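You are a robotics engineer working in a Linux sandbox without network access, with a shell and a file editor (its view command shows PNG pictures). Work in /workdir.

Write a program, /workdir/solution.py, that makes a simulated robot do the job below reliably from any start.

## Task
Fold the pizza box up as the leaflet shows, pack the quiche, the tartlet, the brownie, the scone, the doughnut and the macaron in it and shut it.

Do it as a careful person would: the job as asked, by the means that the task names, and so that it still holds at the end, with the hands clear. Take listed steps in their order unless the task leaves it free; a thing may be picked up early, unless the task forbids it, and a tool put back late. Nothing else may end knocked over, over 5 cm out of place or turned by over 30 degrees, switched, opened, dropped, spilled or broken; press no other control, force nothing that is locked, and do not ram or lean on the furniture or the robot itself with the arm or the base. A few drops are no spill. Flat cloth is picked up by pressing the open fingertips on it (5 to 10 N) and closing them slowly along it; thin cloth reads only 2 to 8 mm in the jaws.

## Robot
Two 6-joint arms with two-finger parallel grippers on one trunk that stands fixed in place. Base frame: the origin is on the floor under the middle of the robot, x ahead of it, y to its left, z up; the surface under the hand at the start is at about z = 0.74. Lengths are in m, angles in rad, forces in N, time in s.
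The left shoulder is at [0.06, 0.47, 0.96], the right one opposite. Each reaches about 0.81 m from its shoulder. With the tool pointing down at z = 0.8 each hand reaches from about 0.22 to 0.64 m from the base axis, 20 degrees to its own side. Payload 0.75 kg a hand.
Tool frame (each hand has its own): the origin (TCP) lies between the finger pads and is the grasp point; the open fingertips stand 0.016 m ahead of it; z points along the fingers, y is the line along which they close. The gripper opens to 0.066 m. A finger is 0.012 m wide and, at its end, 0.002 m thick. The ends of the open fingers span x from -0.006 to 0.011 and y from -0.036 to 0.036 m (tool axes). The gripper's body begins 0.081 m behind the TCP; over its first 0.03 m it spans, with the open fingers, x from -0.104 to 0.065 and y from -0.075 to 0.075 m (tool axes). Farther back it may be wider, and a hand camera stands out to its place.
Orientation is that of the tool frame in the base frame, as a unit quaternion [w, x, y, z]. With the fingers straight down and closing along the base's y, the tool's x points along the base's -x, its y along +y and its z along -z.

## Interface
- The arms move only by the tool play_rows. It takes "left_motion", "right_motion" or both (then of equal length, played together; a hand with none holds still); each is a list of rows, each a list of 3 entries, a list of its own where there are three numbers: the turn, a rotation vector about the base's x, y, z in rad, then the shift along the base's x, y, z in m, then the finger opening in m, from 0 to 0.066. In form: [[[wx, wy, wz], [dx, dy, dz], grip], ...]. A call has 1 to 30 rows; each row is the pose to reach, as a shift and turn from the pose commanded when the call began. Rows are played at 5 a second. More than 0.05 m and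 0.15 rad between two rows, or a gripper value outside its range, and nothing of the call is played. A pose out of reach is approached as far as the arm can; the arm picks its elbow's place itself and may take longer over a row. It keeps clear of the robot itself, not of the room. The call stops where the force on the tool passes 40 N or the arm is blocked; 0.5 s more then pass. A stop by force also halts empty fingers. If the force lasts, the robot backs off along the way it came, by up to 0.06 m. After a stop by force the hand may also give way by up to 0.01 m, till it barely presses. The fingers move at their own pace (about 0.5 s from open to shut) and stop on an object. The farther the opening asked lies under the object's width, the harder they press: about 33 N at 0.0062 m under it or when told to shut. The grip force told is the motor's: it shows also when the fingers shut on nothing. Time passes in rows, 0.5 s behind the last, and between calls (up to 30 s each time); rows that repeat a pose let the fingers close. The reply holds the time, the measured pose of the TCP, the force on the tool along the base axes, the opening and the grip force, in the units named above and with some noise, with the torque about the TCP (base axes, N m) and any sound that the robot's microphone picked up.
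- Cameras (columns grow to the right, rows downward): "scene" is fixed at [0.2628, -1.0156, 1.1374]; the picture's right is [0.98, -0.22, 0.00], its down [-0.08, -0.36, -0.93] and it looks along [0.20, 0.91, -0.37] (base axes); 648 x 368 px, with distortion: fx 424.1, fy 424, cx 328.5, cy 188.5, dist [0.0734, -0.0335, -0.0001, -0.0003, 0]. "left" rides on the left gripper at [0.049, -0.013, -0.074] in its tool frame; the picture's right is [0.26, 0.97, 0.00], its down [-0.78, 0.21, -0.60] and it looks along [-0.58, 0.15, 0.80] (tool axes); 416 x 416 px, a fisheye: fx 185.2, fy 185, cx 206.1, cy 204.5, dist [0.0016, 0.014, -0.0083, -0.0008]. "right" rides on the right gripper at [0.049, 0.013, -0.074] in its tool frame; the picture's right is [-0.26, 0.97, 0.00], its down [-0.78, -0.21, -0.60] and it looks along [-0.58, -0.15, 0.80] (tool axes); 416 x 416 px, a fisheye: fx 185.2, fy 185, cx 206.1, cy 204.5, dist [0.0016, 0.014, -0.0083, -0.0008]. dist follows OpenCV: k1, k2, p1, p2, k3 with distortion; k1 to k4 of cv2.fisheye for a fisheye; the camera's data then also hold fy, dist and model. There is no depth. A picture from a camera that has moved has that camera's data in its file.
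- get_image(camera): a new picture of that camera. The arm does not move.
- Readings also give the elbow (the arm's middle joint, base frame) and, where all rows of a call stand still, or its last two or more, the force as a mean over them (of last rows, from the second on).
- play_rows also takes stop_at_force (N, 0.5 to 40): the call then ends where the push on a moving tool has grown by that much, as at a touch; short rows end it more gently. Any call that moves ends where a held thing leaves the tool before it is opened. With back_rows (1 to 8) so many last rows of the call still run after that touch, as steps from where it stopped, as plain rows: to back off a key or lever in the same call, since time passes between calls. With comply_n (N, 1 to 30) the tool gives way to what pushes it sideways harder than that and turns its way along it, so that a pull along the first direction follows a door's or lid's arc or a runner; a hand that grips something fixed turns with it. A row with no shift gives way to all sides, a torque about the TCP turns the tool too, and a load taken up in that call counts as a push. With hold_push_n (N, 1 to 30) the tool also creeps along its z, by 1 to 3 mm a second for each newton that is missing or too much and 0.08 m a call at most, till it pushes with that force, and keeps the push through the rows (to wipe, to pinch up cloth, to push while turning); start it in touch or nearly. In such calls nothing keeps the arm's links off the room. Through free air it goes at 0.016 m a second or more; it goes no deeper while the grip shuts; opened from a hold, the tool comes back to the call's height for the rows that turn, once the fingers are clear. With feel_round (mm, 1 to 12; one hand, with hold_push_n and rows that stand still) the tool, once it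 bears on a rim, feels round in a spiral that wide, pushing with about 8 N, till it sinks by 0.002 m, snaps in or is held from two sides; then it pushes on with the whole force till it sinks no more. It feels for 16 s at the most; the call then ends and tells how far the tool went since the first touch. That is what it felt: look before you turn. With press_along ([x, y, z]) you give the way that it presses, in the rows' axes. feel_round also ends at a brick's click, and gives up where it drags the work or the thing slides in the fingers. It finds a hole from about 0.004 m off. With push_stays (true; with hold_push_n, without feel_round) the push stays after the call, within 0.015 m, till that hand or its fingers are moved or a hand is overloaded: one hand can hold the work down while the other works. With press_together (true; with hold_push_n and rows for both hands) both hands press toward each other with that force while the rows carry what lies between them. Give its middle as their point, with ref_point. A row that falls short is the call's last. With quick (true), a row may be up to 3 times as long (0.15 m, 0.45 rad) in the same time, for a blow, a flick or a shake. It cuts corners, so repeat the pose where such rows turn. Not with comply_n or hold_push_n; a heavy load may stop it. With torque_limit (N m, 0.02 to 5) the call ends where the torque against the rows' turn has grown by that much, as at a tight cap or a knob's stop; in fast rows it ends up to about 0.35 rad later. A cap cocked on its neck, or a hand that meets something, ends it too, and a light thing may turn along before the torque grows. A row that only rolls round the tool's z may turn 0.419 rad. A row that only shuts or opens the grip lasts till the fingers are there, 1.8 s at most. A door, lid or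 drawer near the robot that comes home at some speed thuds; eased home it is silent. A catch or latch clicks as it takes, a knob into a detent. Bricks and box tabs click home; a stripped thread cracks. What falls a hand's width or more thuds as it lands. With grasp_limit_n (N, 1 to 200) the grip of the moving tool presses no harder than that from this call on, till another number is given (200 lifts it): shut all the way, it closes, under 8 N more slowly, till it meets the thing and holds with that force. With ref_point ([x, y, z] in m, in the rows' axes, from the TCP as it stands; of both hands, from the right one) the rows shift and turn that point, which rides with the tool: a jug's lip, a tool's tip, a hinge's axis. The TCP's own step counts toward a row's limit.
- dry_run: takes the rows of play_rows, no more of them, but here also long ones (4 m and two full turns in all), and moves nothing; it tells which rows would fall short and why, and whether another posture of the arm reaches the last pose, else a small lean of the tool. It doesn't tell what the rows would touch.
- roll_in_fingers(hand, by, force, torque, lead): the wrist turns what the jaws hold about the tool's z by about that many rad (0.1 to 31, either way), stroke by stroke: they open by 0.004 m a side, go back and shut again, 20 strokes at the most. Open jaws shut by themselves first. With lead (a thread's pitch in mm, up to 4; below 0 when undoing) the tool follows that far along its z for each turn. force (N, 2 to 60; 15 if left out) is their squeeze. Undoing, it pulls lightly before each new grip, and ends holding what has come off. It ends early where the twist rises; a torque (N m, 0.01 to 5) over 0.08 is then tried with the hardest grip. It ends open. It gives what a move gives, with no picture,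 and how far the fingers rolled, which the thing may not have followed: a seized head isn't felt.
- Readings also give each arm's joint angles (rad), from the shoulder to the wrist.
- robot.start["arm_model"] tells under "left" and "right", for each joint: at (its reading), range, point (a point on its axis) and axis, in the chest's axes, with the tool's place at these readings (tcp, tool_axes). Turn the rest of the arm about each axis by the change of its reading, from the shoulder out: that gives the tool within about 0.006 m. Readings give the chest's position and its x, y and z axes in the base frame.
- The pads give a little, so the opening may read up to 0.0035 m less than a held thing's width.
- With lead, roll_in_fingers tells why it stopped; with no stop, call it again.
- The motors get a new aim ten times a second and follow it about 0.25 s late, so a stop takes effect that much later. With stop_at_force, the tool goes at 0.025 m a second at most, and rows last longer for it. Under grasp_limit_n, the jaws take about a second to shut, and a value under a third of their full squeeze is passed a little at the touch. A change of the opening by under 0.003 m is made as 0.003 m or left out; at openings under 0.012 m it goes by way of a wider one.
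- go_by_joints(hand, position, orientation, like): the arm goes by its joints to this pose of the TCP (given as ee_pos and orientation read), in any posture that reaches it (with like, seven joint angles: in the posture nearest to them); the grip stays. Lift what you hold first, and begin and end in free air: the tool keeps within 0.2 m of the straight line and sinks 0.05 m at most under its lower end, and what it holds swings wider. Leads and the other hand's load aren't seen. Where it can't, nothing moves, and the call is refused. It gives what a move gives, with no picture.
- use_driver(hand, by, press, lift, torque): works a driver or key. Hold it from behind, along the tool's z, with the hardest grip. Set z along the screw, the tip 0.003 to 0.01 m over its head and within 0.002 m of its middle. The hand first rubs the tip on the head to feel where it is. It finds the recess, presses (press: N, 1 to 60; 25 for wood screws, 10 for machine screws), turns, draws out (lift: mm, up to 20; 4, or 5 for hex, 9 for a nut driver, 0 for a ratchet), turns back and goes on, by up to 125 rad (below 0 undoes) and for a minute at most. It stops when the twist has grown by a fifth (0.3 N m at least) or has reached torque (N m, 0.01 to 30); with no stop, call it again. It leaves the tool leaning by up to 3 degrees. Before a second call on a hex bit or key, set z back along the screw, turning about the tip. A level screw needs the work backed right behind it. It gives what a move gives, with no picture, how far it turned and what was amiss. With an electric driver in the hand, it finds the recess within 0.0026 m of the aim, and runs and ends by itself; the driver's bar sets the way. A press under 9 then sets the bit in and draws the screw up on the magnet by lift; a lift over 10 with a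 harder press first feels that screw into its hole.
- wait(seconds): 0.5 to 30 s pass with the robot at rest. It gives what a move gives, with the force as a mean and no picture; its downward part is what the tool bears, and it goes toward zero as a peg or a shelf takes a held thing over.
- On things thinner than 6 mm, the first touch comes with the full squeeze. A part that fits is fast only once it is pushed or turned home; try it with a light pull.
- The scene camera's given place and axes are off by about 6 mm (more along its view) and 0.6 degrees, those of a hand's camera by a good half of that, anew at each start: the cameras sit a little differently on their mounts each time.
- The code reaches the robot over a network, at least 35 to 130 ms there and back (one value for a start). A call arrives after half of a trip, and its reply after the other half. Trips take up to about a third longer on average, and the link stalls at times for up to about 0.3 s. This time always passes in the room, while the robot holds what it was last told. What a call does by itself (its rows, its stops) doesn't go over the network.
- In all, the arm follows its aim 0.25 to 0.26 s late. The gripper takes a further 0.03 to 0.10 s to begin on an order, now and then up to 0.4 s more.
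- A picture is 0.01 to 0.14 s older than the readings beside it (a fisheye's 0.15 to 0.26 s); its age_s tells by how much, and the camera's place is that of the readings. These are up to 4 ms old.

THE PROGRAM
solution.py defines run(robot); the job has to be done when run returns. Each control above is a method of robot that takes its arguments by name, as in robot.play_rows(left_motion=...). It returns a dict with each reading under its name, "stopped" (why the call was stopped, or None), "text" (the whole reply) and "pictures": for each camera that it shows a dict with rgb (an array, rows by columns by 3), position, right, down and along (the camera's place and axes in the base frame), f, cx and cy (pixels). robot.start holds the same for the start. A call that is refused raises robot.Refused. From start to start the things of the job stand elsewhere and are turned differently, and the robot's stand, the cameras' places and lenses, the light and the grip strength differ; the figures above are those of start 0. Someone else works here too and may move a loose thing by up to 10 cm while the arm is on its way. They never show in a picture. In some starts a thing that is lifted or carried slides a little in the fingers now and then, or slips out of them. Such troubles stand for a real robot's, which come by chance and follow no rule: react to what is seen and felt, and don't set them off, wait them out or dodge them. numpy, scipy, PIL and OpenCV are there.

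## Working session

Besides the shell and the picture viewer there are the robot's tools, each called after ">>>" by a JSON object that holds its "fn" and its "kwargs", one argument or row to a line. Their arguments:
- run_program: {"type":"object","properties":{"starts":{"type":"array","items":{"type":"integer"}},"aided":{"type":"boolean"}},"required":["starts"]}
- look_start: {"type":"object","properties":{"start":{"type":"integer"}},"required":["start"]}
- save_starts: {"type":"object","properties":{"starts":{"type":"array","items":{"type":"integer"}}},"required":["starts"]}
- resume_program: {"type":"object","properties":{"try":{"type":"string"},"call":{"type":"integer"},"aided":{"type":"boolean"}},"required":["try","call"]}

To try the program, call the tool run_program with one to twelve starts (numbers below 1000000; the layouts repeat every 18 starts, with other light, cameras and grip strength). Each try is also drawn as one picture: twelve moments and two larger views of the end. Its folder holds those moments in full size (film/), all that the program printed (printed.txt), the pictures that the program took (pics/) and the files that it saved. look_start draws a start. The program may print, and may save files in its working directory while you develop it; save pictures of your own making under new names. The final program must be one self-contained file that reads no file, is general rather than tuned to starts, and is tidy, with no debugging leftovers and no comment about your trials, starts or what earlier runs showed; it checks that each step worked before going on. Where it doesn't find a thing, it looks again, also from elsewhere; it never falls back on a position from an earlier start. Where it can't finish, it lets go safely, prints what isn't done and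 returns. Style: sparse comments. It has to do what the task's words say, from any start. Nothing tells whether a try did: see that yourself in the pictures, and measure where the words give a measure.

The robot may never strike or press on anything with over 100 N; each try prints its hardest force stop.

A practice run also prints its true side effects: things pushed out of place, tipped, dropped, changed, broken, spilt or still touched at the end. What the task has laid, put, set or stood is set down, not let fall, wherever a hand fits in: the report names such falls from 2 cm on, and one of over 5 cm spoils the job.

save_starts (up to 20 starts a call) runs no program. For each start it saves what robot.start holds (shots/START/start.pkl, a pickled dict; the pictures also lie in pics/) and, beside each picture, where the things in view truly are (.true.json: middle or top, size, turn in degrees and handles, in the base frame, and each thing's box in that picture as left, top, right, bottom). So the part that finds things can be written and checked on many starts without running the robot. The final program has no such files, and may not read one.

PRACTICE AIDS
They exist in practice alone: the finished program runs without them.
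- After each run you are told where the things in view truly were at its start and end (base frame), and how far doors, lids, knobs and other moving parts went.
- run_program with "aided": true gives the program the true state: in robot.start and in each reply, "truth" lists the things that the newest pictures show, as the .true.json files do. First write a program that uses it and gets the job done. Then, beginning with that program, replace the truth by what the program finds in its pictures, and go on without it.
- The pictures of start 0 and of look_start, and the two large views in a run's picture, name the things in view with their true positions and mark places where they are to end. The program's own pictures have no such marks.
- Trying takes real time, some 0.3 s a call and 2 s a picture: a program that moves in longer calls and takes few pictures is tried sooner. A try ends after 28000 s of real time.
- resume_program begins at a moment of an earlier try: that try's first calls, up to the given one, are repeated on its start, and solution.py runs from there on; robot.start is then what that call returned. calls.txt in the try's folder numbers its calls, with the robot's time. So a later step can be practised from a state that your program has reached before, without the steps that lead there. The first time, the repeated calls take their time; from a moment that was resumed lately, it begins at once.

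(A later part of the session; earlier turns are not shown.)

View /workdir/v/a.png

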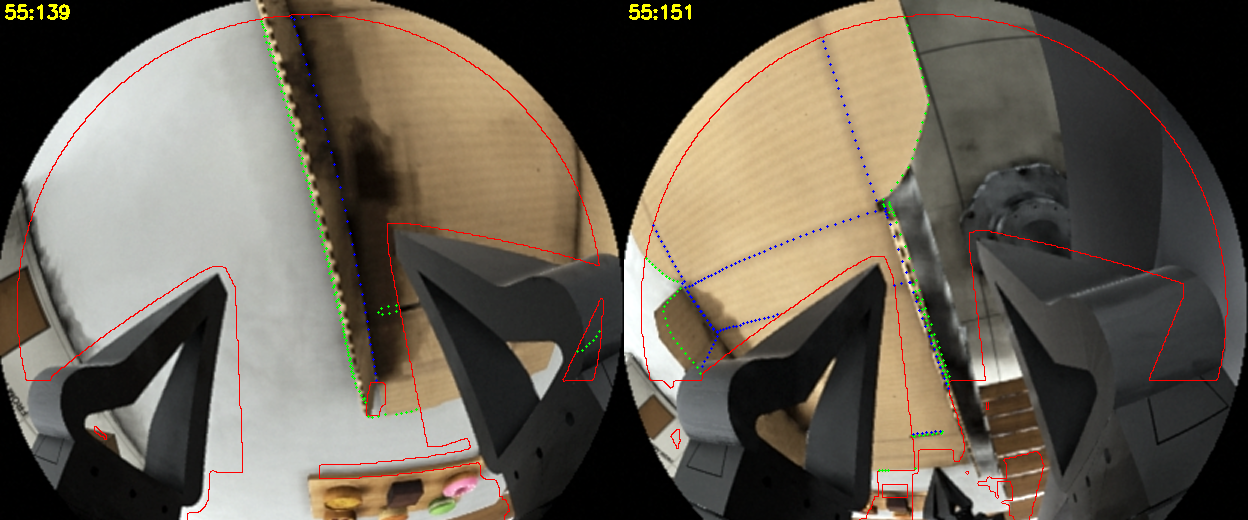

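```bash
cd /workdir && wc -l src/*.py && cat src/base.py src/model.py
```

```text
   265 src/arm.py
   129 src/arm_v1.py
   198 src/arm_v2.py
   168 src/base.py
    75 src/dev.py
    54 src/devlog.py
    11 src/e10.py
    22 src/e11.py
     7 src/e12.py
    23 src/e13.py
    20 src/e14.py
    18 src/e15.py
    24 src/e16.py
     6 src/e17.py
    13 src/e18.py
     9 src/e19.py
     6 src/e20.py
     9 src/e21.py
    26 src/e22.py
    16 src/e23.py
    13 src/e24.py
    13 src/e25.py
    16 src/e26.py
     6 src/e27.py
    16 src/e28.py
    20 src/e29.py
     7 src/e30.py
     6 src/e31.py
    37 src/e32.py
    47 src/exp1.py
    45 src/exp2.py
    26 src/exp3.py
    26 src/exp4.py
    33 src/exp5.py
    29 src/exp6.py
    70 src/exp7.py
    73 src/exp8.py
    25 src/exp9.py
   121 src/f1.py
    75 src/f2.py
     7 src/f3.py
    92 src/f4.py
   113 src/f5.py
   160 src/f6.py
   205 src/fold.py
    59 src/food.py
   180 src/job.py
     5 src/main.py
   105 src/model.py
   411 src/track.py
   273 src/track_v1.py
   395 src/track_v2.py
   246 src/work.py
    25 src/x1.py
  4079 total
import re
from functools import partial
from itertools import product

import numpy as np
import cv2
from scipy.spatial.transform import Rotation as Rot

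HANDS = ('left', 'right')
SIGN = {'left': -1.0, 'right': 1.0}
SHOULDER = {'left': np.array([0.06, 0.47, 0.96]), 'right': np.array([0.06, -0.47, 0.96])}
UPPER, BEND, FORE, HAND = 0.3059, np.arctan2(0.06, 0.3), 0.3, 0.1997
Q_LOW = np.array([-3.05, -1.81, 0.04, -3.05, -1.83, -3.05])
Q_HIGH = np.array([3.05, 1.22, 3.10, 3.05, 2.19, 3.05])
EX, EY, EZ = np.eye(3)


def vec(*a):
    return np.array(a, float)


def unit(v):
    v = np.asarray(v, float)
    return v / np.linalg.norm(v)


def rotv(w):
    return Rot.from_rotvec(w).as_matrix()


def logr(R):
    return Rot.from_matrix(R).as_rotvec()


def rx(a):
    c, s = np.cos(a), np.sin(a)
    return np.array([[1, 0, 0], [0, c, -s], [0, s, c]])


def ry(a):
    c, s = np.cos(a), np.sin(a)
    return np.array([[c, 0, s], [0, 1, 0], [-s, 0, c]])


def rz(a):
    c, s = np.cos(a), np.sin(a)
    return np.array([[c, -s, 0], [s, c, 0], [0, 0, 1]])


def frame(R=np.eye(3), p=(0, 0, 0)):
    T = np.eye(4)
    T[:3, :3], T[:3, 3] = R, p
    return T


def inv(T):
    return frame(T[:3, :3].T, -T[:3, :3].T @ T[:3, 3])


def apply(T, P):
    return np.asarray(P, float) @ T[:3, :3].T + T[:3, 3]


def wrap(a):
    return (a + np.pi) % (2 * np.pi) - np.pi


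def blend(A, B, t):
    return frame(rotv(t * logr(B[:3, :3] @ A[:3, :3].T)) @ A[:3, :3], A[:3, 3] + t * (B[:3, 3] - A[:3, 3]))


def chain(hand, q):
    """Tool pose, and a point on and the direction of each joint's axis."""
    s = SIGN[hand]
    R0 = rz(s * q[0])
    p0 = SHOULDER[hand]
    p2 = p0 + R0 @ ry(q[1] + BEND) @ EZ * UPPER
    R2 = R0 @ ry(q[1] + q[2] - np.pi / 2)
    p4 = p2 + R2[:, 0] * FORE
    R3 = R2 @ rx(s * q[3])
    R4 = R3 @ ry(q[4])
    T = frame(R4 @ rx(s * q[5]) @ ry(np.pi / 2), p4 + R4[:, 0] * HAND)
    axes = np.array([s * EZ, R0[:, 1], R0[:, 1], s * R2[:, 0], R3[:, 1], s * R4[:, 0]])
    return T, np.array([p0, p0, p2, p4, p4, p4]), axes


def fk(hand, q):
    return chain(hand, q)[0]


def jacobian(hand, q, point=None):
    T, P, A = chain(hand, q)
    return np.vstack([np.cross(A, (T[:3, 3] if point is None else point) - P).T, A.T])


def stretch(hand, T):
    return np.linalg.norm(T[:3, 3] - HAND * T[:3, 2] - SHOULDER[hand])


def ik(hand, T, near=None):
    s = SIGN[hand]
    w = T[:3, 3] - HAND * T[:3, 2] - SHOULDER[hand]
    d = min(np.linalg.norm(w), UPPER + FORE - 1e-4)
    yaw = np.arctan2(w[1], w[0])
    lean = np.arctan2(np.hypot(w[0], w[1]), w[2])
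    q1 = lean - np.arccos((UPPER**2 + d * d - FORE**2) / (2 * UPPER * d)) - BEND
    q2 = np.pi - np.arccos((UPPER**2 + FORE**2 - d * d) / (2 * UPPER * FORE)) + BEND
    M = (rz(yaw) @ ry(q1 + q2 - np.pi / 2)).T @ T[:3, :3] @ ry(-np.pi / 2)
    a, b, c = np.arctan2(M[1, 0], -M[2, 0]), np.arccos(np.clip(M[0, 0], -1, 1)), np.arctan2(M[0, 1], M[0, 2])
    if near is not None and abs(s * a - near[3]) > abs(s * wrap(a + np.pi) - near[3]):
        a, b, c = wrap(a + np.pi), -b, wrap(c + np.pi)
    q = np.array([s * yaw, q1, q2, s * a, b, s * c])
    if near is not None:
        q[5] = near[5] + wrap(q[5] - near[5])
    return q


def rays(cam, uv):
    """Unit rays of pixels, in the camera's axes."""
    x = (np.asarray(uv, float).reshape(-1, 2) - [cam['cx'], cam['cy']]) / [cam['f'], cam['fy']]
    k = cam['dist']
    if cam['model'] == 'fisheye':
        td = np.linalg.norm(x, axis=1)
        t = td.copy()
        for _ in range(8):
            t = td / (1 + k[0] * t**2 + k[1] * t**4 + k[2] * t**6 + k[3] * t**8)
        return np.c_[x * (np.sin(t) / np.maximum(td, 1e-9))[:, None], np.cos(t)]
    p = cv2.undistortPoints(x[:, None], np.eye(3), np.array(k, float))[:, 0]
    d = np.c_[p, np.ones(len(p))]
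    return d / np.linalg.norm(d, axis=1)[:, None]


def pixels(cam, q):
    """Pixels of points given in the camera's axes."""
    k = cam['dist']
    if cam['model'] == 'fisheye':
        r = np.hypot(q[:, 0], q[:, 1])
        t = np.minimum(np.arctan2(r, q[:, 2]), 1.45)
        td = t * (1 + k[0] * t**2 + k[1] * t**4 + k[2] * t**6 + k[3] * t**8)
        x = q[:, :2] * (td / np.maximum(r, 1e-12))[:, None]
    else:
        x = q[:, :2] / np.maximum(q[:, 2:], 1e-3)
        r2 = np.minimum((x**2).sum(1), 1.5)
        a, b = x[:, 0], x[:, 1]
        s = 1 + k[0] * r2 + k[1] * r2**2 + k[4] * r2**3
        x = np.c_[a * s + 2 * k[2] * a * b + k[3] * (r2 + 2 * a * a), b * s + k[2] * (r2 + 2 * b * b) + 2 * k[3] * a * b]
    return x * [cam['f'], cam['fy']] + [cam['cx'], cam['cy']]


def camera_frame(cam):
    M = np.array([cam['right'], cam['down'], cam['along']], float).T
    return frame(Rot.from_matrix(M).as_matrix(), cam['position'])


def tool_frame(reply, hand):
    w, x, y, z = reply[hand + '_orientation']
    return frame(Rot.from_quat([x, y, z, w]).as_matrix(), reply[hand + '_ee_pos'])


def joints(reply, hand):
    return np.delete(np.array(reply[hand + '_joint angles'], float), 2)


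def aim(along, camera_side):
    """Tool axes from the way the fingers point and the side that the camera is on."""
    z = unit(along)
    x = unit(camera_side - z * np.dot(camera_side, z))
    return np.array([x, np.cross(z, x), z]).T


# The box's own frame: x toward its left side, y toward its front, z up from the middle of the card.
TABLE, CARD = 0.74, 0.003


def make_panels():
    def mirrored(points):
        return points + [(-x, y) for x, y in points[::-1]]

    panels = {'base': (None, (0, 0), (1, 0), mirrored([(.0965, -.1015), (.0965, .1015)]))}
    for name, parent, at, way, half in [
            ('front', 'base', .1015, 1, [(.098, .1015), (.098, .1515)]),
            ('top', 'front', .1515, 1, [(.094, .1515), (.094, .1585)]),
            ('inner', 'top', .1585, 1, [(.0935, .1585), (.091, .2058)]),
            ('back', 'base', -.1015, -1, [(.097, -.1515), (.097, -.1015)]),
            ('lid', 'back', -.1515, -1, [(.092, -.345), (.092, -.1515)]),
            ('flap', 'lid', -.345, -1, [(.075, -.3866), (.0874, -.345)])]:
        panels[name] = (parent, (0, at), (0, way), mirrored(half))
    for s, tag in ((1, '+'), (-1, '-')):
        for name, parent, at, way, shape in [
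                ('side', 'base', (.0965, 0), (1, 0), [(.0965, -.098), (.1461, -.098), (.1461, .098), (.0965, .098)]),
                ('front ear', 'side' + tag, (.12, .098), (0, 1),
                 [(.0998, .098), (.1461, .098), (.1461, .1325), (.1349, .1575), (.0998, .1575)]),
                ('back ear', 'side' + tag, (.12, -.098), (0, -1),
                 [(.0995, -.1551), (.1344, -.1551), (.1443, -.1351), (.1443, -.098), (.0995, -.098)]),
                ('wing', 'lid', (.092, -.25), (1, 0),
                 [(.092, -.3384), (.1338, -.3217), (.1338, -.2024), (.1162, -.172), (.1, -.1587), (.092, -.155)])]:
            panels[name + tag] = (parent, (s * at[0], at[1]), (s * way[0], way[1]), [(s * x, y) for x, y in shape[::s]])
    return panels


PANELS = make_panels()
NAMES = list(PANELS)
HINGES = NAMES[1:]
CUT, HOLE, FOLD = range(3)


def lineage(name):
    return [] if name == 'base' else lineage(PANELS[name][0]) + [name]


def make_marks():
    """Points along every edge and crease: panel, kind, hinge, place, outward direction."""
    marks = []

    def add(name, kind, hinge, a, b):
        a, b = vec(*a, 0), vec(*b, 0)
        n = max(1, int(np.linalg.norm(b - a) / 0.005))
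        for t in (np.arange(n) + 0.5) / n:
            marks.append((NAMES.index(name), kind, hinge, a + t * (b - a), np.cross(unit(b - a), EZ)))

    for name, (_, _, _, shape) in PANELS.items():
        near = [n for n in HINGES if n == name or PANELS[n][0] == name]
        for a, b in zip(shape, shape[1:] + shape[:1]):
            on = [n for n in near if all(abs(np.dot(np.subtract(p, PANELS[n][1]), PANELS[n][2])) < 1e-4 for p in (a, b))]
            if on:
                add(name, FOLD, NAMES.index(on[0]), a, b)
            elif name == 'inner' and a[1] == b[1]:
                for x0, x1, y in ((.091, .073, .2058), (.068, .038, .2087), (.033, -.033, .2058),
                                  (-.038, -.068, .2087), (-.073, -.091, .2058)):
                    add(name, CUT, 0, (x0, y), (x1, y))
            else:
                add(name, CUT, 0, a, b)
    for x0, x1 in ((.035, .0715), (-.0715, -.035)):
        slot = [(x0, .092), (x0, .0973), (x1, .0973), (x1, .092)]
        for a, b in zip(slot, slot[1:] + slot[:1]):
            add('base', HOLE, 0, a, b)
    return [np.array(column) for column in zip(*marks)]


MARK_PANEL, MARK_KIND, MARK_HINGE, MARK_AT, MARK_OUT = make_marks()
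MOVED_BY = np.array([[h in lineage(n) for h in HINGES] for n in NAMES])


def panel_frames(box, angles):
    """For each panel, the transform from its place in the flat blank to its place in the room."""
    frames = {'base': box}
    for name in HINGES:
        parent, at, way, _ = PANELS[name]
        R = rotv(np.cross(vec(*way, 0), EZ) * angles[name])
        frames[name] = frames[parent] @ frame(R, vec(*at, 0) - R @ vec(*at, 0))
    return frames


def first_hit(frames, eye, directions, skip=None):
    """Distance along each ray to the nearest panel."""
    best = np.full(len(directions), np.inf)
    for k, name in enumerate(NAMES):
        R = frames[name][:3, :3]
        o, d = (eye - frames[name][:3, 3]) @ R, directions @ R
        t = -o[2] / np.where(np.abs(d[:, 2]) < 1e-9, 1e-9, d[:, 2])
        inside = (t > 0) & (beyond(o[:2] + d[:, :2] * t[:, None], PANELS[name][3]) < 0)
        if skip is not None:
            inside &= skip != k
        best[inside] = np.minimum(best, t)[inside]
    return best


def beyond(points, shape):
    """How far points lie outside a convex outline."""
    shape = np.array(shape)
    out = (np.roll(shape, -1, 0) - shape) @ [[0, -1], [1, 0]]
    out = out / np.linalg.norm(out, axis=1)[:, None]
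    return (points[:, :2] @ out.T - (shape * out).sum(1)).max(1)
```

```bash
cd /workdir && cat src/track.py
```

```text
MOUNT = {h: frame(Rot.from_matrix([[-s * .2556, -.7758, -.5768], [.9667, -s * .205, -s * .1528],
                                   [0, -.5967, .8024]]).as_matrix(), (.0488, s * .0128, -.0732))
         for h, s in SIGN.items()}
OPEN, TIP = 0.066, vec(0.0034, 0, 0.016)
PLAY = vec(5, 2, 4, 5, 5, 7) * 1e-3
LOCAL = vec(4, 3, 5, 8, 8, 8) * 1e-3
CELL = 0.004
GROUND = np.stack(np.meshgrid(np.arange(0.1, 0.85, CELL), np.arange(-0.8, 0.6, CELL)), -1)
UNMARKED = [NAMES.index(n) for n in ('front', 'top', 'inner')]


def sample(image, uv, order=1):
    uv = uv.astype(np.float32)
    flat = uv.reshape(len(uv), -1, 2)
    return cv2.remap(image, flat[..., 0], flat[..., 1], order).reshape(uv.shape[:-1] + image.shape[2:])


def peak(values, steps):
    j = values[:, 1:-1].argmax(1) + 1
    i = np.arange(len(j))
    a, b, c = values[i, j - 1], values[i, j], values[i, j + 1]
    shift = np.clip(0.5 * (a - c) / np.minimum(a - 2 * b + c, -1e-6), -1, 1)
    return steps[j] + shift * (steps[1] - steps[0]), np.where((b >= a) & (b >= c), b, 0)


def lay(view, C, image, grid, z):
    """An image laid on a level plane, and which of its cells are in sight."""
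    points = np.c_[grid.reshape(-1, 2), np.full(grid[..., 0].size, z)]
    uv = view.project(C, points).reshape(grid.shape)
    ahead = (points - C[:3, 3]) @ C[:3, 2] > 0.3 * np.linalg.norm(points - C[:3, 3], axis=1)
    return sample(image, uv), view.clear(uv) & ahead.reshape(grid.shape[:2])


def brownness(view, C, z):
    chroma, seen = lay(view, C, view.chroma, GROUND, z)
    return (np.clip((chroma - 0.09) / 0.05, -1, 1) * seen).astype(np.float32)


def match(clues, turns, near, span):
    """The place and turn at which outlines fit maps of the table best."""
    best, n = (-np.inf,), 125
    for turn in turns:
        score = np.where(np.abs(GROUND - near).max(2) > span, -np.inf, 0)
        for evidence, outline in clues:
            inside = np.zeros((2 * n + 1, 2 * n + 1), np.float32)
            for shape in outline(turn):
                cv2.fillConvexPoly(inside, np.round(shape / CELL + n).astype(np.int32), 1)
            kernel = 2 * inside - 0.7 * cv2.erode(inside, np.ones((9, 9))) - cv2.dilate(inside, np.ones((9, 9)))
            score = score + cv2.filter2D(evidence, -1, kernel, borderType=cv2.BORDER_CONSTANT)
        best = max(best, (score.max(), *GROUND.reshape(-1, 2)[score.argmax()], turn))
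    return best[1:]


class View:
    """A picture, with the arm's readings that go with it."""

    def __init__(self, cam, hand, q=None, way=None, read=None):
        self.cam, self.hand, self.q, self.way, self.read = cam, hand, q, way, read
        rgb = cam['rgb'].astype(np.float32)
        self.rgb = rgb
        bright = rgb.mean(2)
        grey = (bright > 0.5 * np.percentile(bright, 90)) & (rgb.max(2) < 250)
        grey &= np.abs(np.log((rgb[..., 0] + 1) / (rgb[..., 2] + 1))) < 0.27
        grey &= np.abs(np.log((2 * rgb[..., 1] + 1) / (rgb[..., 0] + rgb[..., 2] + 1))) < 0.08
        white = np.median(rgb[grey] / bright[grey, None], 0) if grey.sum() > 300 else np.ones(3)
        self.rgb = rgb = cv2.GaussianBlur(rgb / white.astype(np.float32), (0, 0), 0.7)
        self.brown = rgb[..., 0] - rgb[..., 2]
        self.bright = rgb.mean(2)
        self.chroma = self.brown / (rgb[..., 0] + rgb[..., 2] + 12)
        self.robot = np.zeros(self.bright.shape, np.uint8)

    def mask(self, C, spheres, mount=None, width=None):
        """Mark the pixels that the robot itself takes up."""
        h, w = self.robot.shape
        y, x = np.indices((h, w))
        sight = rays(self.cam, np.c_[x[2::4, 2::4].ravel(), y[2::4, 2::4].ravel()]) @ C[:3, :3].T
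        to = spheres[:, :3] - C[:3, 3]
        hit = (sight @ to.T > np.sqrt(((to**2).sum(1) - (spheres[:, 3] + 0.008)**2).clip(1e-6))).any(1)
        self.robot = cv2.resize(hit.reshape(x[2::4, 2::4].shape).astype(np.uint8), (w, h), interpolation=cv2.INTER_NEAREST)
        if mount is not None:
            for s in (-1, 1):
                points = [(x0 + dx * t, s * (width / 2 + dy), .016 - t) for t in np.linspace(0, .06, 7)
                          for x0, dx in ((.0083, .2), (-.0015, -.35)) for dy in (-.09 * t * (dx < 0), .002 + .45 * t)]
                cv2.fillConvexPoly(self.robot, cv2.convexHull(self.project(mount, np.array(points)).round().astype(np.int32)), 1)
            self.robot[(y > 0.62 * h) & (self.bright < 105) & (self.chroma < 0.075)] = 1
            self.robot = cv2.dilate(self.robot, np.ones((9, 9)))
            self.robot[np.hypot(x - self.cam['cx'], y - self.cam['cy']) > 195] = 1
        self.robot[[0, -1]] = self.robot[:, [0, -1]] = 1
        return self

    def clear(self, uv):
        h, w = self.robot.shape
        inside = (uv > 0).all(-1) & (uv[..., 0] < w - 1) & (uv[..., 1] < h - 1)
        return inside & (sample(self.robot, uv, 0) == 0)

    def project(self, C, points):
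        return pixels(self.cam, (points - C[:3, 3]) @ C[:3, :3])

    def normals(self, C, points, along, out):
        """Pixels, the edges' outward normals in the picture, and pixels per metre of a shift."""
        uv = self.project(C, points)
        J = np.stack([(self.project(C, points + e * 1e-4) - uv) / 1e-4 for e in np.eye(3)], 2)
        t = np.einsum('nij,nj->ni', J, along)
        n = np.c_[-t[:, 1], t[:, 0]] / (np.linalg.norm(t, axis=1)[:, None] + 1e-9)
        grad = np.einsum('ni,nij->nj', n, J)
        flip = np.where((grad * out).sum(1) < 0, -1, 1)[:, None]
        return uv, n * flip, grad * flip, t

    def profile(self, image, uv, n, t, steps):
        spread = t[:, None, None] * vec(-0.0016, 0, 0.0016)[:, None]
        return sample(image, uv[:, None, None] + steps[:, None, None] * n[:, None, None] + spread).mean(2)


class World:
    """Kalman filter over the box's pose, its creases, and the errors of both arms and their cameras."""

    def __init__(self):
        sizes = [('box', vec(.1, .1, .5)), ('angles', np.full(len(HINGES), 1e-3)), ('scene', vec(.008, .008, .008, .005, .005, .008))]
        for h in HANDS:
            sizes += [(h + 'offset', vec(.03, .012, .02, .05, .05, .05)), (h + 'local', LOCAL), (h + 'play', PLAY / 2),
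                      (h + 'mount', vec(.004, .004, .004, .003, .003, .003))]
        ends = np.cumsum([len(s) for _, s in sizes])
        self.at = {name: np.arange(e - len(s), e) for (name, s), e in zip(sizes, ends)}
        self.x = np.zeros(ends[-1])
        self.P = np.diag(np.concatenate([s for _, s in sizes])**2)
        self.anchor = {h: np.zeros(6) for h in HANDS}
        for h in HANDS:
            self.x[self.at[h + 'play']] = PLAY

    def get(self, name):
        return self.x[self.at[name]]

    @property
    def box(self):
        x, y, yaw = self.get('box')
        return frame(rz(yaw), (x, y, TABLE + CARD / 2))

    @property
    def angles(self):
        return dict(zip(HINGES, self.get('angles')))

    def frames(self, **changed):
        return panel_frames(self.box, {**self.angles, **changed})

    def forget(self, index, value, spread):
        self.x[index] = value
        self.P[index, :] = self.P[:, index] = 0
        self.P[index, index] = np.square(spread)

    def set_angle(self, name, value, spread=0.15):
        self.forget(self.at['angles'][HINGES.index(name)], value, spread)

    def loosen(self, shift=0.003, turn=0.015):
        i, j = self.at['box'], self.at['angles']
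        self.P[i, i] += vec(shift, shift, turn)**2
        self.P[j, j] += (np.abs(self.x[j]) > 0.05) * 0.015**2

    def crease(self, name, s=0.0):
        """A frame on a crease, s from its middle: x toward the panel that hangs on it, z up from the other."""
        parent, at, way, _ = PANELS[name]
        x = vec(*way, 0)
        return self.frames()[parent] @ frame(np.array([x, np.cross(EZ, x), EZ]).T, vec(*at, 0) + s * np.abs(np.cross(x, EZ)))

    def shadows(self, eye, z, turn):
        """The panels' outlines as they lie on the plane z when seen from `eye`, with the box turned so."""
        frames = panel_frames(frame(rz(turn), self.box[:3, 3]), self.angles)
        corners = [apply(frames[n], np.c_[PANELS[n][3], np.zeros(len(PANELS[n][3]))]) for n in NAMES]
        return [eye[:2] + (c - eye)[:, :2] * ((eye[2] - z) / (eye[2] - c[:, 2:]).clip(0.05)) for c in corners]

    def memory(self, hand, q):
        return np.exp(-np.linalg.norm((q - self.anchor[hand]) * [1, 1, 1, .5, .5, .3]) / 0.7)

    def error(self, hand, q, way):
        """True joint angles less those read."""
        return self.get(hand + 'offset') + self.get(hand + 'local') * self.memory(hand, q) - self.get(hand + 'play') * way

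    def tool(self, hand, q, way, read):
        return fk(hand, q + self.error(hand, q, way)) @ inv(fk(hand, q)) @ read

    def arrive(self, hand, q):
        a, i = self.memory(hand, q), self.at[hand + 'local']
        self.x[i] *= a
        self.P[i, :] *= a
        self.P[:, i] *= a
        self.P[i, i] += (1 - a * a) * LOCAL**2 + 0.0007**2
        self.anchor[hand] = q

    def mount(self, hand):
        m = self.get(hand + 'mount')
        return MOUNT[hand] @ frame(rotv(m[:3]), m[3:])

    def camera(self, view):
        if view.hand == 'scene':
            m = self.get('scene')
            return camera_frame(view.cam) @ frame(rotv(m[:3]), m[3:])
        return self.tool(view.hand, view.q, view.way, view.read) @ self.mount(view.hand)

    def arm_rows(self, H, hand, q, way, points, grad):
        """How a measurement grad . point changes with the joint errors, for points that ride on the hand."""
        _, on, axes = chain(hand, q + self.error(hand, q, way))
        lever = np.stack([(np.cross(a, points - p) * grad).sum(1) for p, a in zip(on, axes)], 1)
        H[:, self.at[hand + 'offset']] = H[:, self.at[hand + 'local']] = lever
        H[:, self.at[hand + 'play']] = -lever * way

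    def camera_rows(self, view, C, points, grad):
        H = np.zeros((len(points), len(self.x)))
        if view.hand != 'scene':
            self.arm_rows(H, view.hand, view.q, view.way, points, -grad)
        i = self.at['scene' if view.hand == 'scene' else view.hand + 'mount']
        H[:, i] = -np.c_[np.cross(points - C[:3, 3], grad) @ C[:3, :3], grad @ C[:3, :3]]
        return H

    def update(self, measure, rounds):
        """Iterated robust update; measure(k) gives residuals, their rows and their spread."""
        x0, info = self.x.copy(), np.linalg.inv(self.P)
        for k in range(rounds):
            r, H, sigma, scale = measure(k)
            step = np.zeros(len(x0))
            for _ in range(4):
                w = 1 / sigma**2 / (1 + ((r - H @ step) / scale)**2)
                A = info + H.T @ (H * w[:, None])
                step = np.linalg.solve(A, H.T @ (w * r) - info @ (self.x - x0))
            self.x = self.x + step
        self.P = np.linalg.inv(A)

    def marks(self, view, frames, faint=False):
        """The outlines and creases that this picture should show."""
        C = self.camera(view)
        eye = C[:3, 3]
        panel, kind, hinge = np.tile([MARK_PANEL, MARK_KIND, MARK_HINGE], 2)
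        T = np.array([frames[n] for n in NAMES])[panel]
        side = np.repeat([1, -1], len(MARK_AT))
        face, out = T[:, :3, 2] * side[:, None], np.einsum('nij,nj->ni', T[:, :3, :3], np.tile(MARK_OUT, (2, 1)))
        points = np.einsum('nij,nj->ni', T[:, :3, :3], np.tile(MARK_AT, (2, 1))) + T[:, :3, 3] + face * CARD / 2
        far = np.linalg.norm(points - eye, axis=1)
        sight = (points - eye) / far[:, None]
        shows, rim = -(sight * face).sum(1), -(sight * out).sum(1)
        lying = (points[:, 2] < TABLE + 2 * CARD) & (np.abs(face[:, 2]) > 0.99)
        bend = np.array([0] + [np.arccos(min(1, frames[h][:3, 2] @ frames[PANELS[h][0]][:3, 2])) for h in HINGES])[hinge]
        crease = (kind == FOLD) & (bend < 0.1) & (panel == hinge) & (side > 0) & ~np.isin(hinge, UNMARKED)
        ok = np.where(lying | crease, shows > 0.12, (shows > 0) != (rim > 0)) & (sight @ C[:3, 2] > 0.3)
        ok &= (kind != FOLD) | crease | (bend > 0.5) & ((side < 0) | lying)
        panel, kind, face, out, points, far, sight, rim, lying, crease = [
            a[ok] for a in (panel, kind, face, out, points, far, sight, rim, lying, crease)]
        uv, n, grad, t = view.normals(C, points, np.cross(face, out), out + face * ~(lying | crease)[:, None])
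        ok = view.clear(uv) & (first_hit(frames, eye, sight, panel) > far - 0.005) & (np.linalg.norm(t, axis=1) > 60)
        free = np.isinf(first_hit(frames, eye, rays(view.cam, uv + 2.5 * n) @ C[:3, :3].T, panel))
        ok &= (kind == HOLE) | crease | free | (kind == CUT) & (faint | lying & (rim > 0.4))
        return C, [a[ok] for a in (panel, points, uv, n, grad, t, crease, free)]

    def edges(self, view, frames, reach):
        C, (panel, points, uv, n, grad, t, crease, _) = self.marks(view, frames)
        if len(uv) < 3:
            return np.zeros(0), np.zeros((0, len(self.x))), np.zeros(0, bool), panel, crease
        H = self.camera_rows(view, C, points, grad)
        H[:, self.at['box']] = np.c_[grad[:, :2], np.cross(points - self.box[:3, 3], grad)[:, 2]]
        for k, name in enumerate(HINGES):
            _, at, way, _ = PANELS[name]
            axis = frames[name][:3, :3] @ np.cross(vec(*way, 0), EZ)
            H[:, self.at['angles'][k]] = MOVED_BY[panel, k] * (np.cross(axis, points - apply(frames[name], vec(*at, 0))) * grad).sum(1)
        radius = np.clip(2 + 2.5 * np.sqrt(((H @ self.P) * H).sum(1)), 2.5, reach)
        steps = np.arange(-np.ceil(radius.max()) - 4.5, np.ceil(radius.max()) + 4.6, 0.5)
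        brown = view.profile(view.brown, uv, n, t, steps)
        bright = view.profile(view.bright, uv, n, t, steps)
        drop = (brown[:, 7:-9] - brown[:, 9:-7]) / (0.5 * brown[:, 4:-12].clip(0) + 25)
        dip = (0.5 * (bright[:, :-16] + bright[:, 16:]) + np.minimum(bright[:, :-16], bright[:, 16:])) / 1.5
        dip = (dip * 0.75 - bright[:, 8:-8]) / (bright[:, 8:-8] + 20) * 4
        steps = steps[8:-8]
        strength = np.where(crease[:, None], dip, drop) * (1 - 0.4 * (steps / radius[:, None])**2)
        r, best = peak(np.where(np.abs(steps) <= radius[:, None] + 0.5, strength, 0), steps)
        found = (best > 0.09) & view.clear(uv + r[:, None] * n) & ~(crease & (radius > 6))
        self.debug = (uv, n, r, found)  #dev
        return r, H, found, panel, crease

    def see(self, view, reach=20, unsure=()):
        """Refine everything from a picture, leaving out the panels that hang on the creases `unsure`."""
        reaches = [reach]
        while reaches[-1] > 3:
            reaches.append(max(3, reaches[-1] * 0.6))
        reaches.append(3)
        steady = ~MOVED_BY[:, [HINGES.index(n) for n in unsure]].any(1)

        def measure(k):
            r, H, found, panel, crease = self.edges(view, self.frames(), reaches[k])
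            found &= steady[panel]
            return r[found], H[found], np.where(crease[found], 1.8, 1.2), max(0.6, reaches[k] / 5)

        self.update(measure, len(reaches))

    def agreement(self, view):
        """The share of the expected edges that lie where they should."""
        r, _, found, _, crease = self.edges(view, self.frames(), 3)
        self.expected = (~crease).sum()  #dev
        return (found & ~crease & (np.abs(r) < 1.5)).sum() / ((~crease).sum() + 8)

    def search(self, view, guesses):
        """Try the creases `guesses` (name: angle, spread) at all likely angles; tells which of them the picture settles."""
        names = list(guesses)
        mean, spread = np.array(list(guesses.values())).T
        ways = list(np.eye(len(names)))
        ways += [ways[i] - ways[j] for j, n in enumerate(names) for i, m in enumerate(names) if PANELS[n][0] == m]
        scores = {}

        def rate(angles):
            key = tuple(np.round(angles, 3))
            if key not in scores:
                scores[key] = self.likeness(view, self.frames(**dict(zip(names, angles)))) - 0.5 * (((angles - mean) / spread)**2).sum()
            return scores[key]

        best = mean
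        for way in ways * min(2, len(names)):
            trials = [best + way * k * 0.06 for k in range(-30, 31)]
            best = max((a for a in trials if (a > -0.05).all() and (np.abs(a - mean) <= 3 * spread).all()), key=rate, default=best)
        for name, angle, s in zip(names, best, spread):
            self.set_angle(name, angle, min(s, 0.05))
        lead = [min(rate(best) - rate(best + k * way) for k in (-.48, -.36, -.24, .24, .36, .48)) for way in ways[:len(names)]]
        self.leads = dict(zip(names, lead))  #dev
        return [name for name, by in zip(names, lead) if by > 3]

    def fit(self, view, guesses, span=0.0):
        """Fit the box, which may seem `span` off its place, to a picture; tells how well, and which guesses it settles."""
        settled = []
        for name, (angle, _) in guesses.items():
            self.set_angle(name, angle, 0.01)
        if span:
            self.pull(view, self.locate([view], span))
        if guesses:
            spread = self.P.copy()
            self.see(view, unsure=guesses)
            self.P = spread
            settled = self.search(view, guesses)
        self.see(view, 7 if guesses else 20)
        return self.agreement(view), settled

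    def pull(self, view, seems):
        """Share out between the box and the camera that the box seems to be at `seems`."""
        local = vec((.1, .1, 0), (-.1, .1, 0), (.1, -.2, 0), (-.1, -.2, 0)).repeat(2, 0)
        grad, spread = np.tile(np.eye(3)[:2], (4, 1)), self.P.copy()
        seen = apply(inv(self.camera(view)) @ frame(rz(seems[2]), (*seems[:2], TABLE)), local)

        def measure(_):
            C, points = self.camera(view), apply(self.box, local)
            H = self.camera_rows(view, C, points, grad)
            H[:, self.at['box']] = np.c_[grad[:, :2], np.cross(points - self.box[:3, 3], grad)[:, 2]]
            return ((apply(C, seen) - points) * grad).sum(1), H, 0.006, 1.0

        self.update(measure, 2)
        self.P = spread

    def locate(self, views, span):
        """Find the box roughly from its brown outline, within `span` of where it was."""
        x, y, yaw = self.get('box')

        def outline(eye, turn):
            return [shape - (x, y) for shape in self.shadows(eye, TABLE, turn)]

        clues = [(brownness(v, self.camera(v), TABLE), partial(outline, self.camera(v)[:3, 3])) for v in views]
        turns = yaw + np.arange(-span, span + 1e-6, 0.01) * 4
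        return match(clues, turns, (x, y), span)

    def likeness(self, view, frames, slack=1.5):
        """How well the picture bears out the edges that it would show with the panels so."""
        _, (_, _, uv, n, _, t, crease, free) = self.marks(view, frames, True)
        if len(uv) < 3:
            return 0.0
        steps = np.arange(-slack - 1, slack + 1.1, 0.5)
        brown, bright = [view.profile(image, uv, n, t, steps) for image in (view.brown, view.bright)]
        drop = ((brown[:, :-4] - brown[:, 4:]) / (0.5 * brown[:, :-4].clip(0) + 25)).max(1)
        step = np.abs(np.log((bright[:, :-4] + 15) / (bright[:, 4:] + 15))).max(1)
        score = np.where(free, np.clip(drop / 0.3, 0, 1) - 0.5, 0.7 * (np.clip(step / 0.2, 0, 1) - 0.5))
        return (score * np.minimum(1, np.linalg.norm(t, axis=1) * 0.005 / 3))[~crease].sum()

    def see_fingers(self, view, width):
        """Find where the camera sits on its hand from the outline of the fingertips."""
        points, along, out = [], [], []
        for s in (-1, 1):
            a, b = vec(.0083, s * width / 2, .016), vec(-.0015, s * width / 2, .016)
            points += [a + (b - a) * t for t in (.2, .35, .5, .65, .8)]
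            along, out = along + [EX] * 5, out + [EZ] * 5
            for t in np.linspace(.002, .026, 7):
                d, e = vec(.2046, s * .4148, -1), vec(-.35, s * .0945, -1)
                points += [a + d * t + vec(0, s * .0021, 0), b + e * t]
                along, out = along + [d, e], out + [EX, -EX]
        points, along, out = np.array(points), np.array(along), np.array(out)
        i = self.at[view.hand + 'mount']
        level = np.log(view.bright + 20)
        C = self.mount(view.hand)
        uv, n, grad, t = view.normals(C, points, along, out)
        grid = np.arange(-2.8, 2.81, 0.2)
        shifts = np.stack(np.meshgrid(grid, grid, grid[::2]), -1).reshape(-1, 3) * np.sqrt(np.diag(self.P)[i[3:]])
        at = uv + (-shifts @ (grad @ C[:3, :3]).T)[..., None] * n
        score = np.clip(sample(level, at + 1.5 * n) - sample(level, at - 1.5 * n), -0.1, 0.35).mean(1)
        if score.max() < 0.2:
            return False
        start = shifts[score.argmax()]

        def measure(k):
            C = self.mount(view.hand)
            uv, n, grad, t = view.normals(C, points, along, out)
            H = np.zeros((len(points), len(self.x)))
            H[:, i] = -np.c_[np.cross(points - C[:3, 3], grad) @ C[:3, :3], grad @ C[:3, :3]]
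            guess = H[:, i[3:]] @ start * (k == 0)
            steps = np.arange(-3.5, 3.6, 0.5)
            v = view.profile(view.bright, uv + guess[:, None] * n, n, t * 0.5, steps)
            r, best = peak(v[:, 2:] - v[:, :-2], steps[1:-1])
            return (r + guess)[best > 10], H[best > 10], 1.0, 3.0 if k == 0 else 0.7

        self.update(measure, 4)
        return True
```

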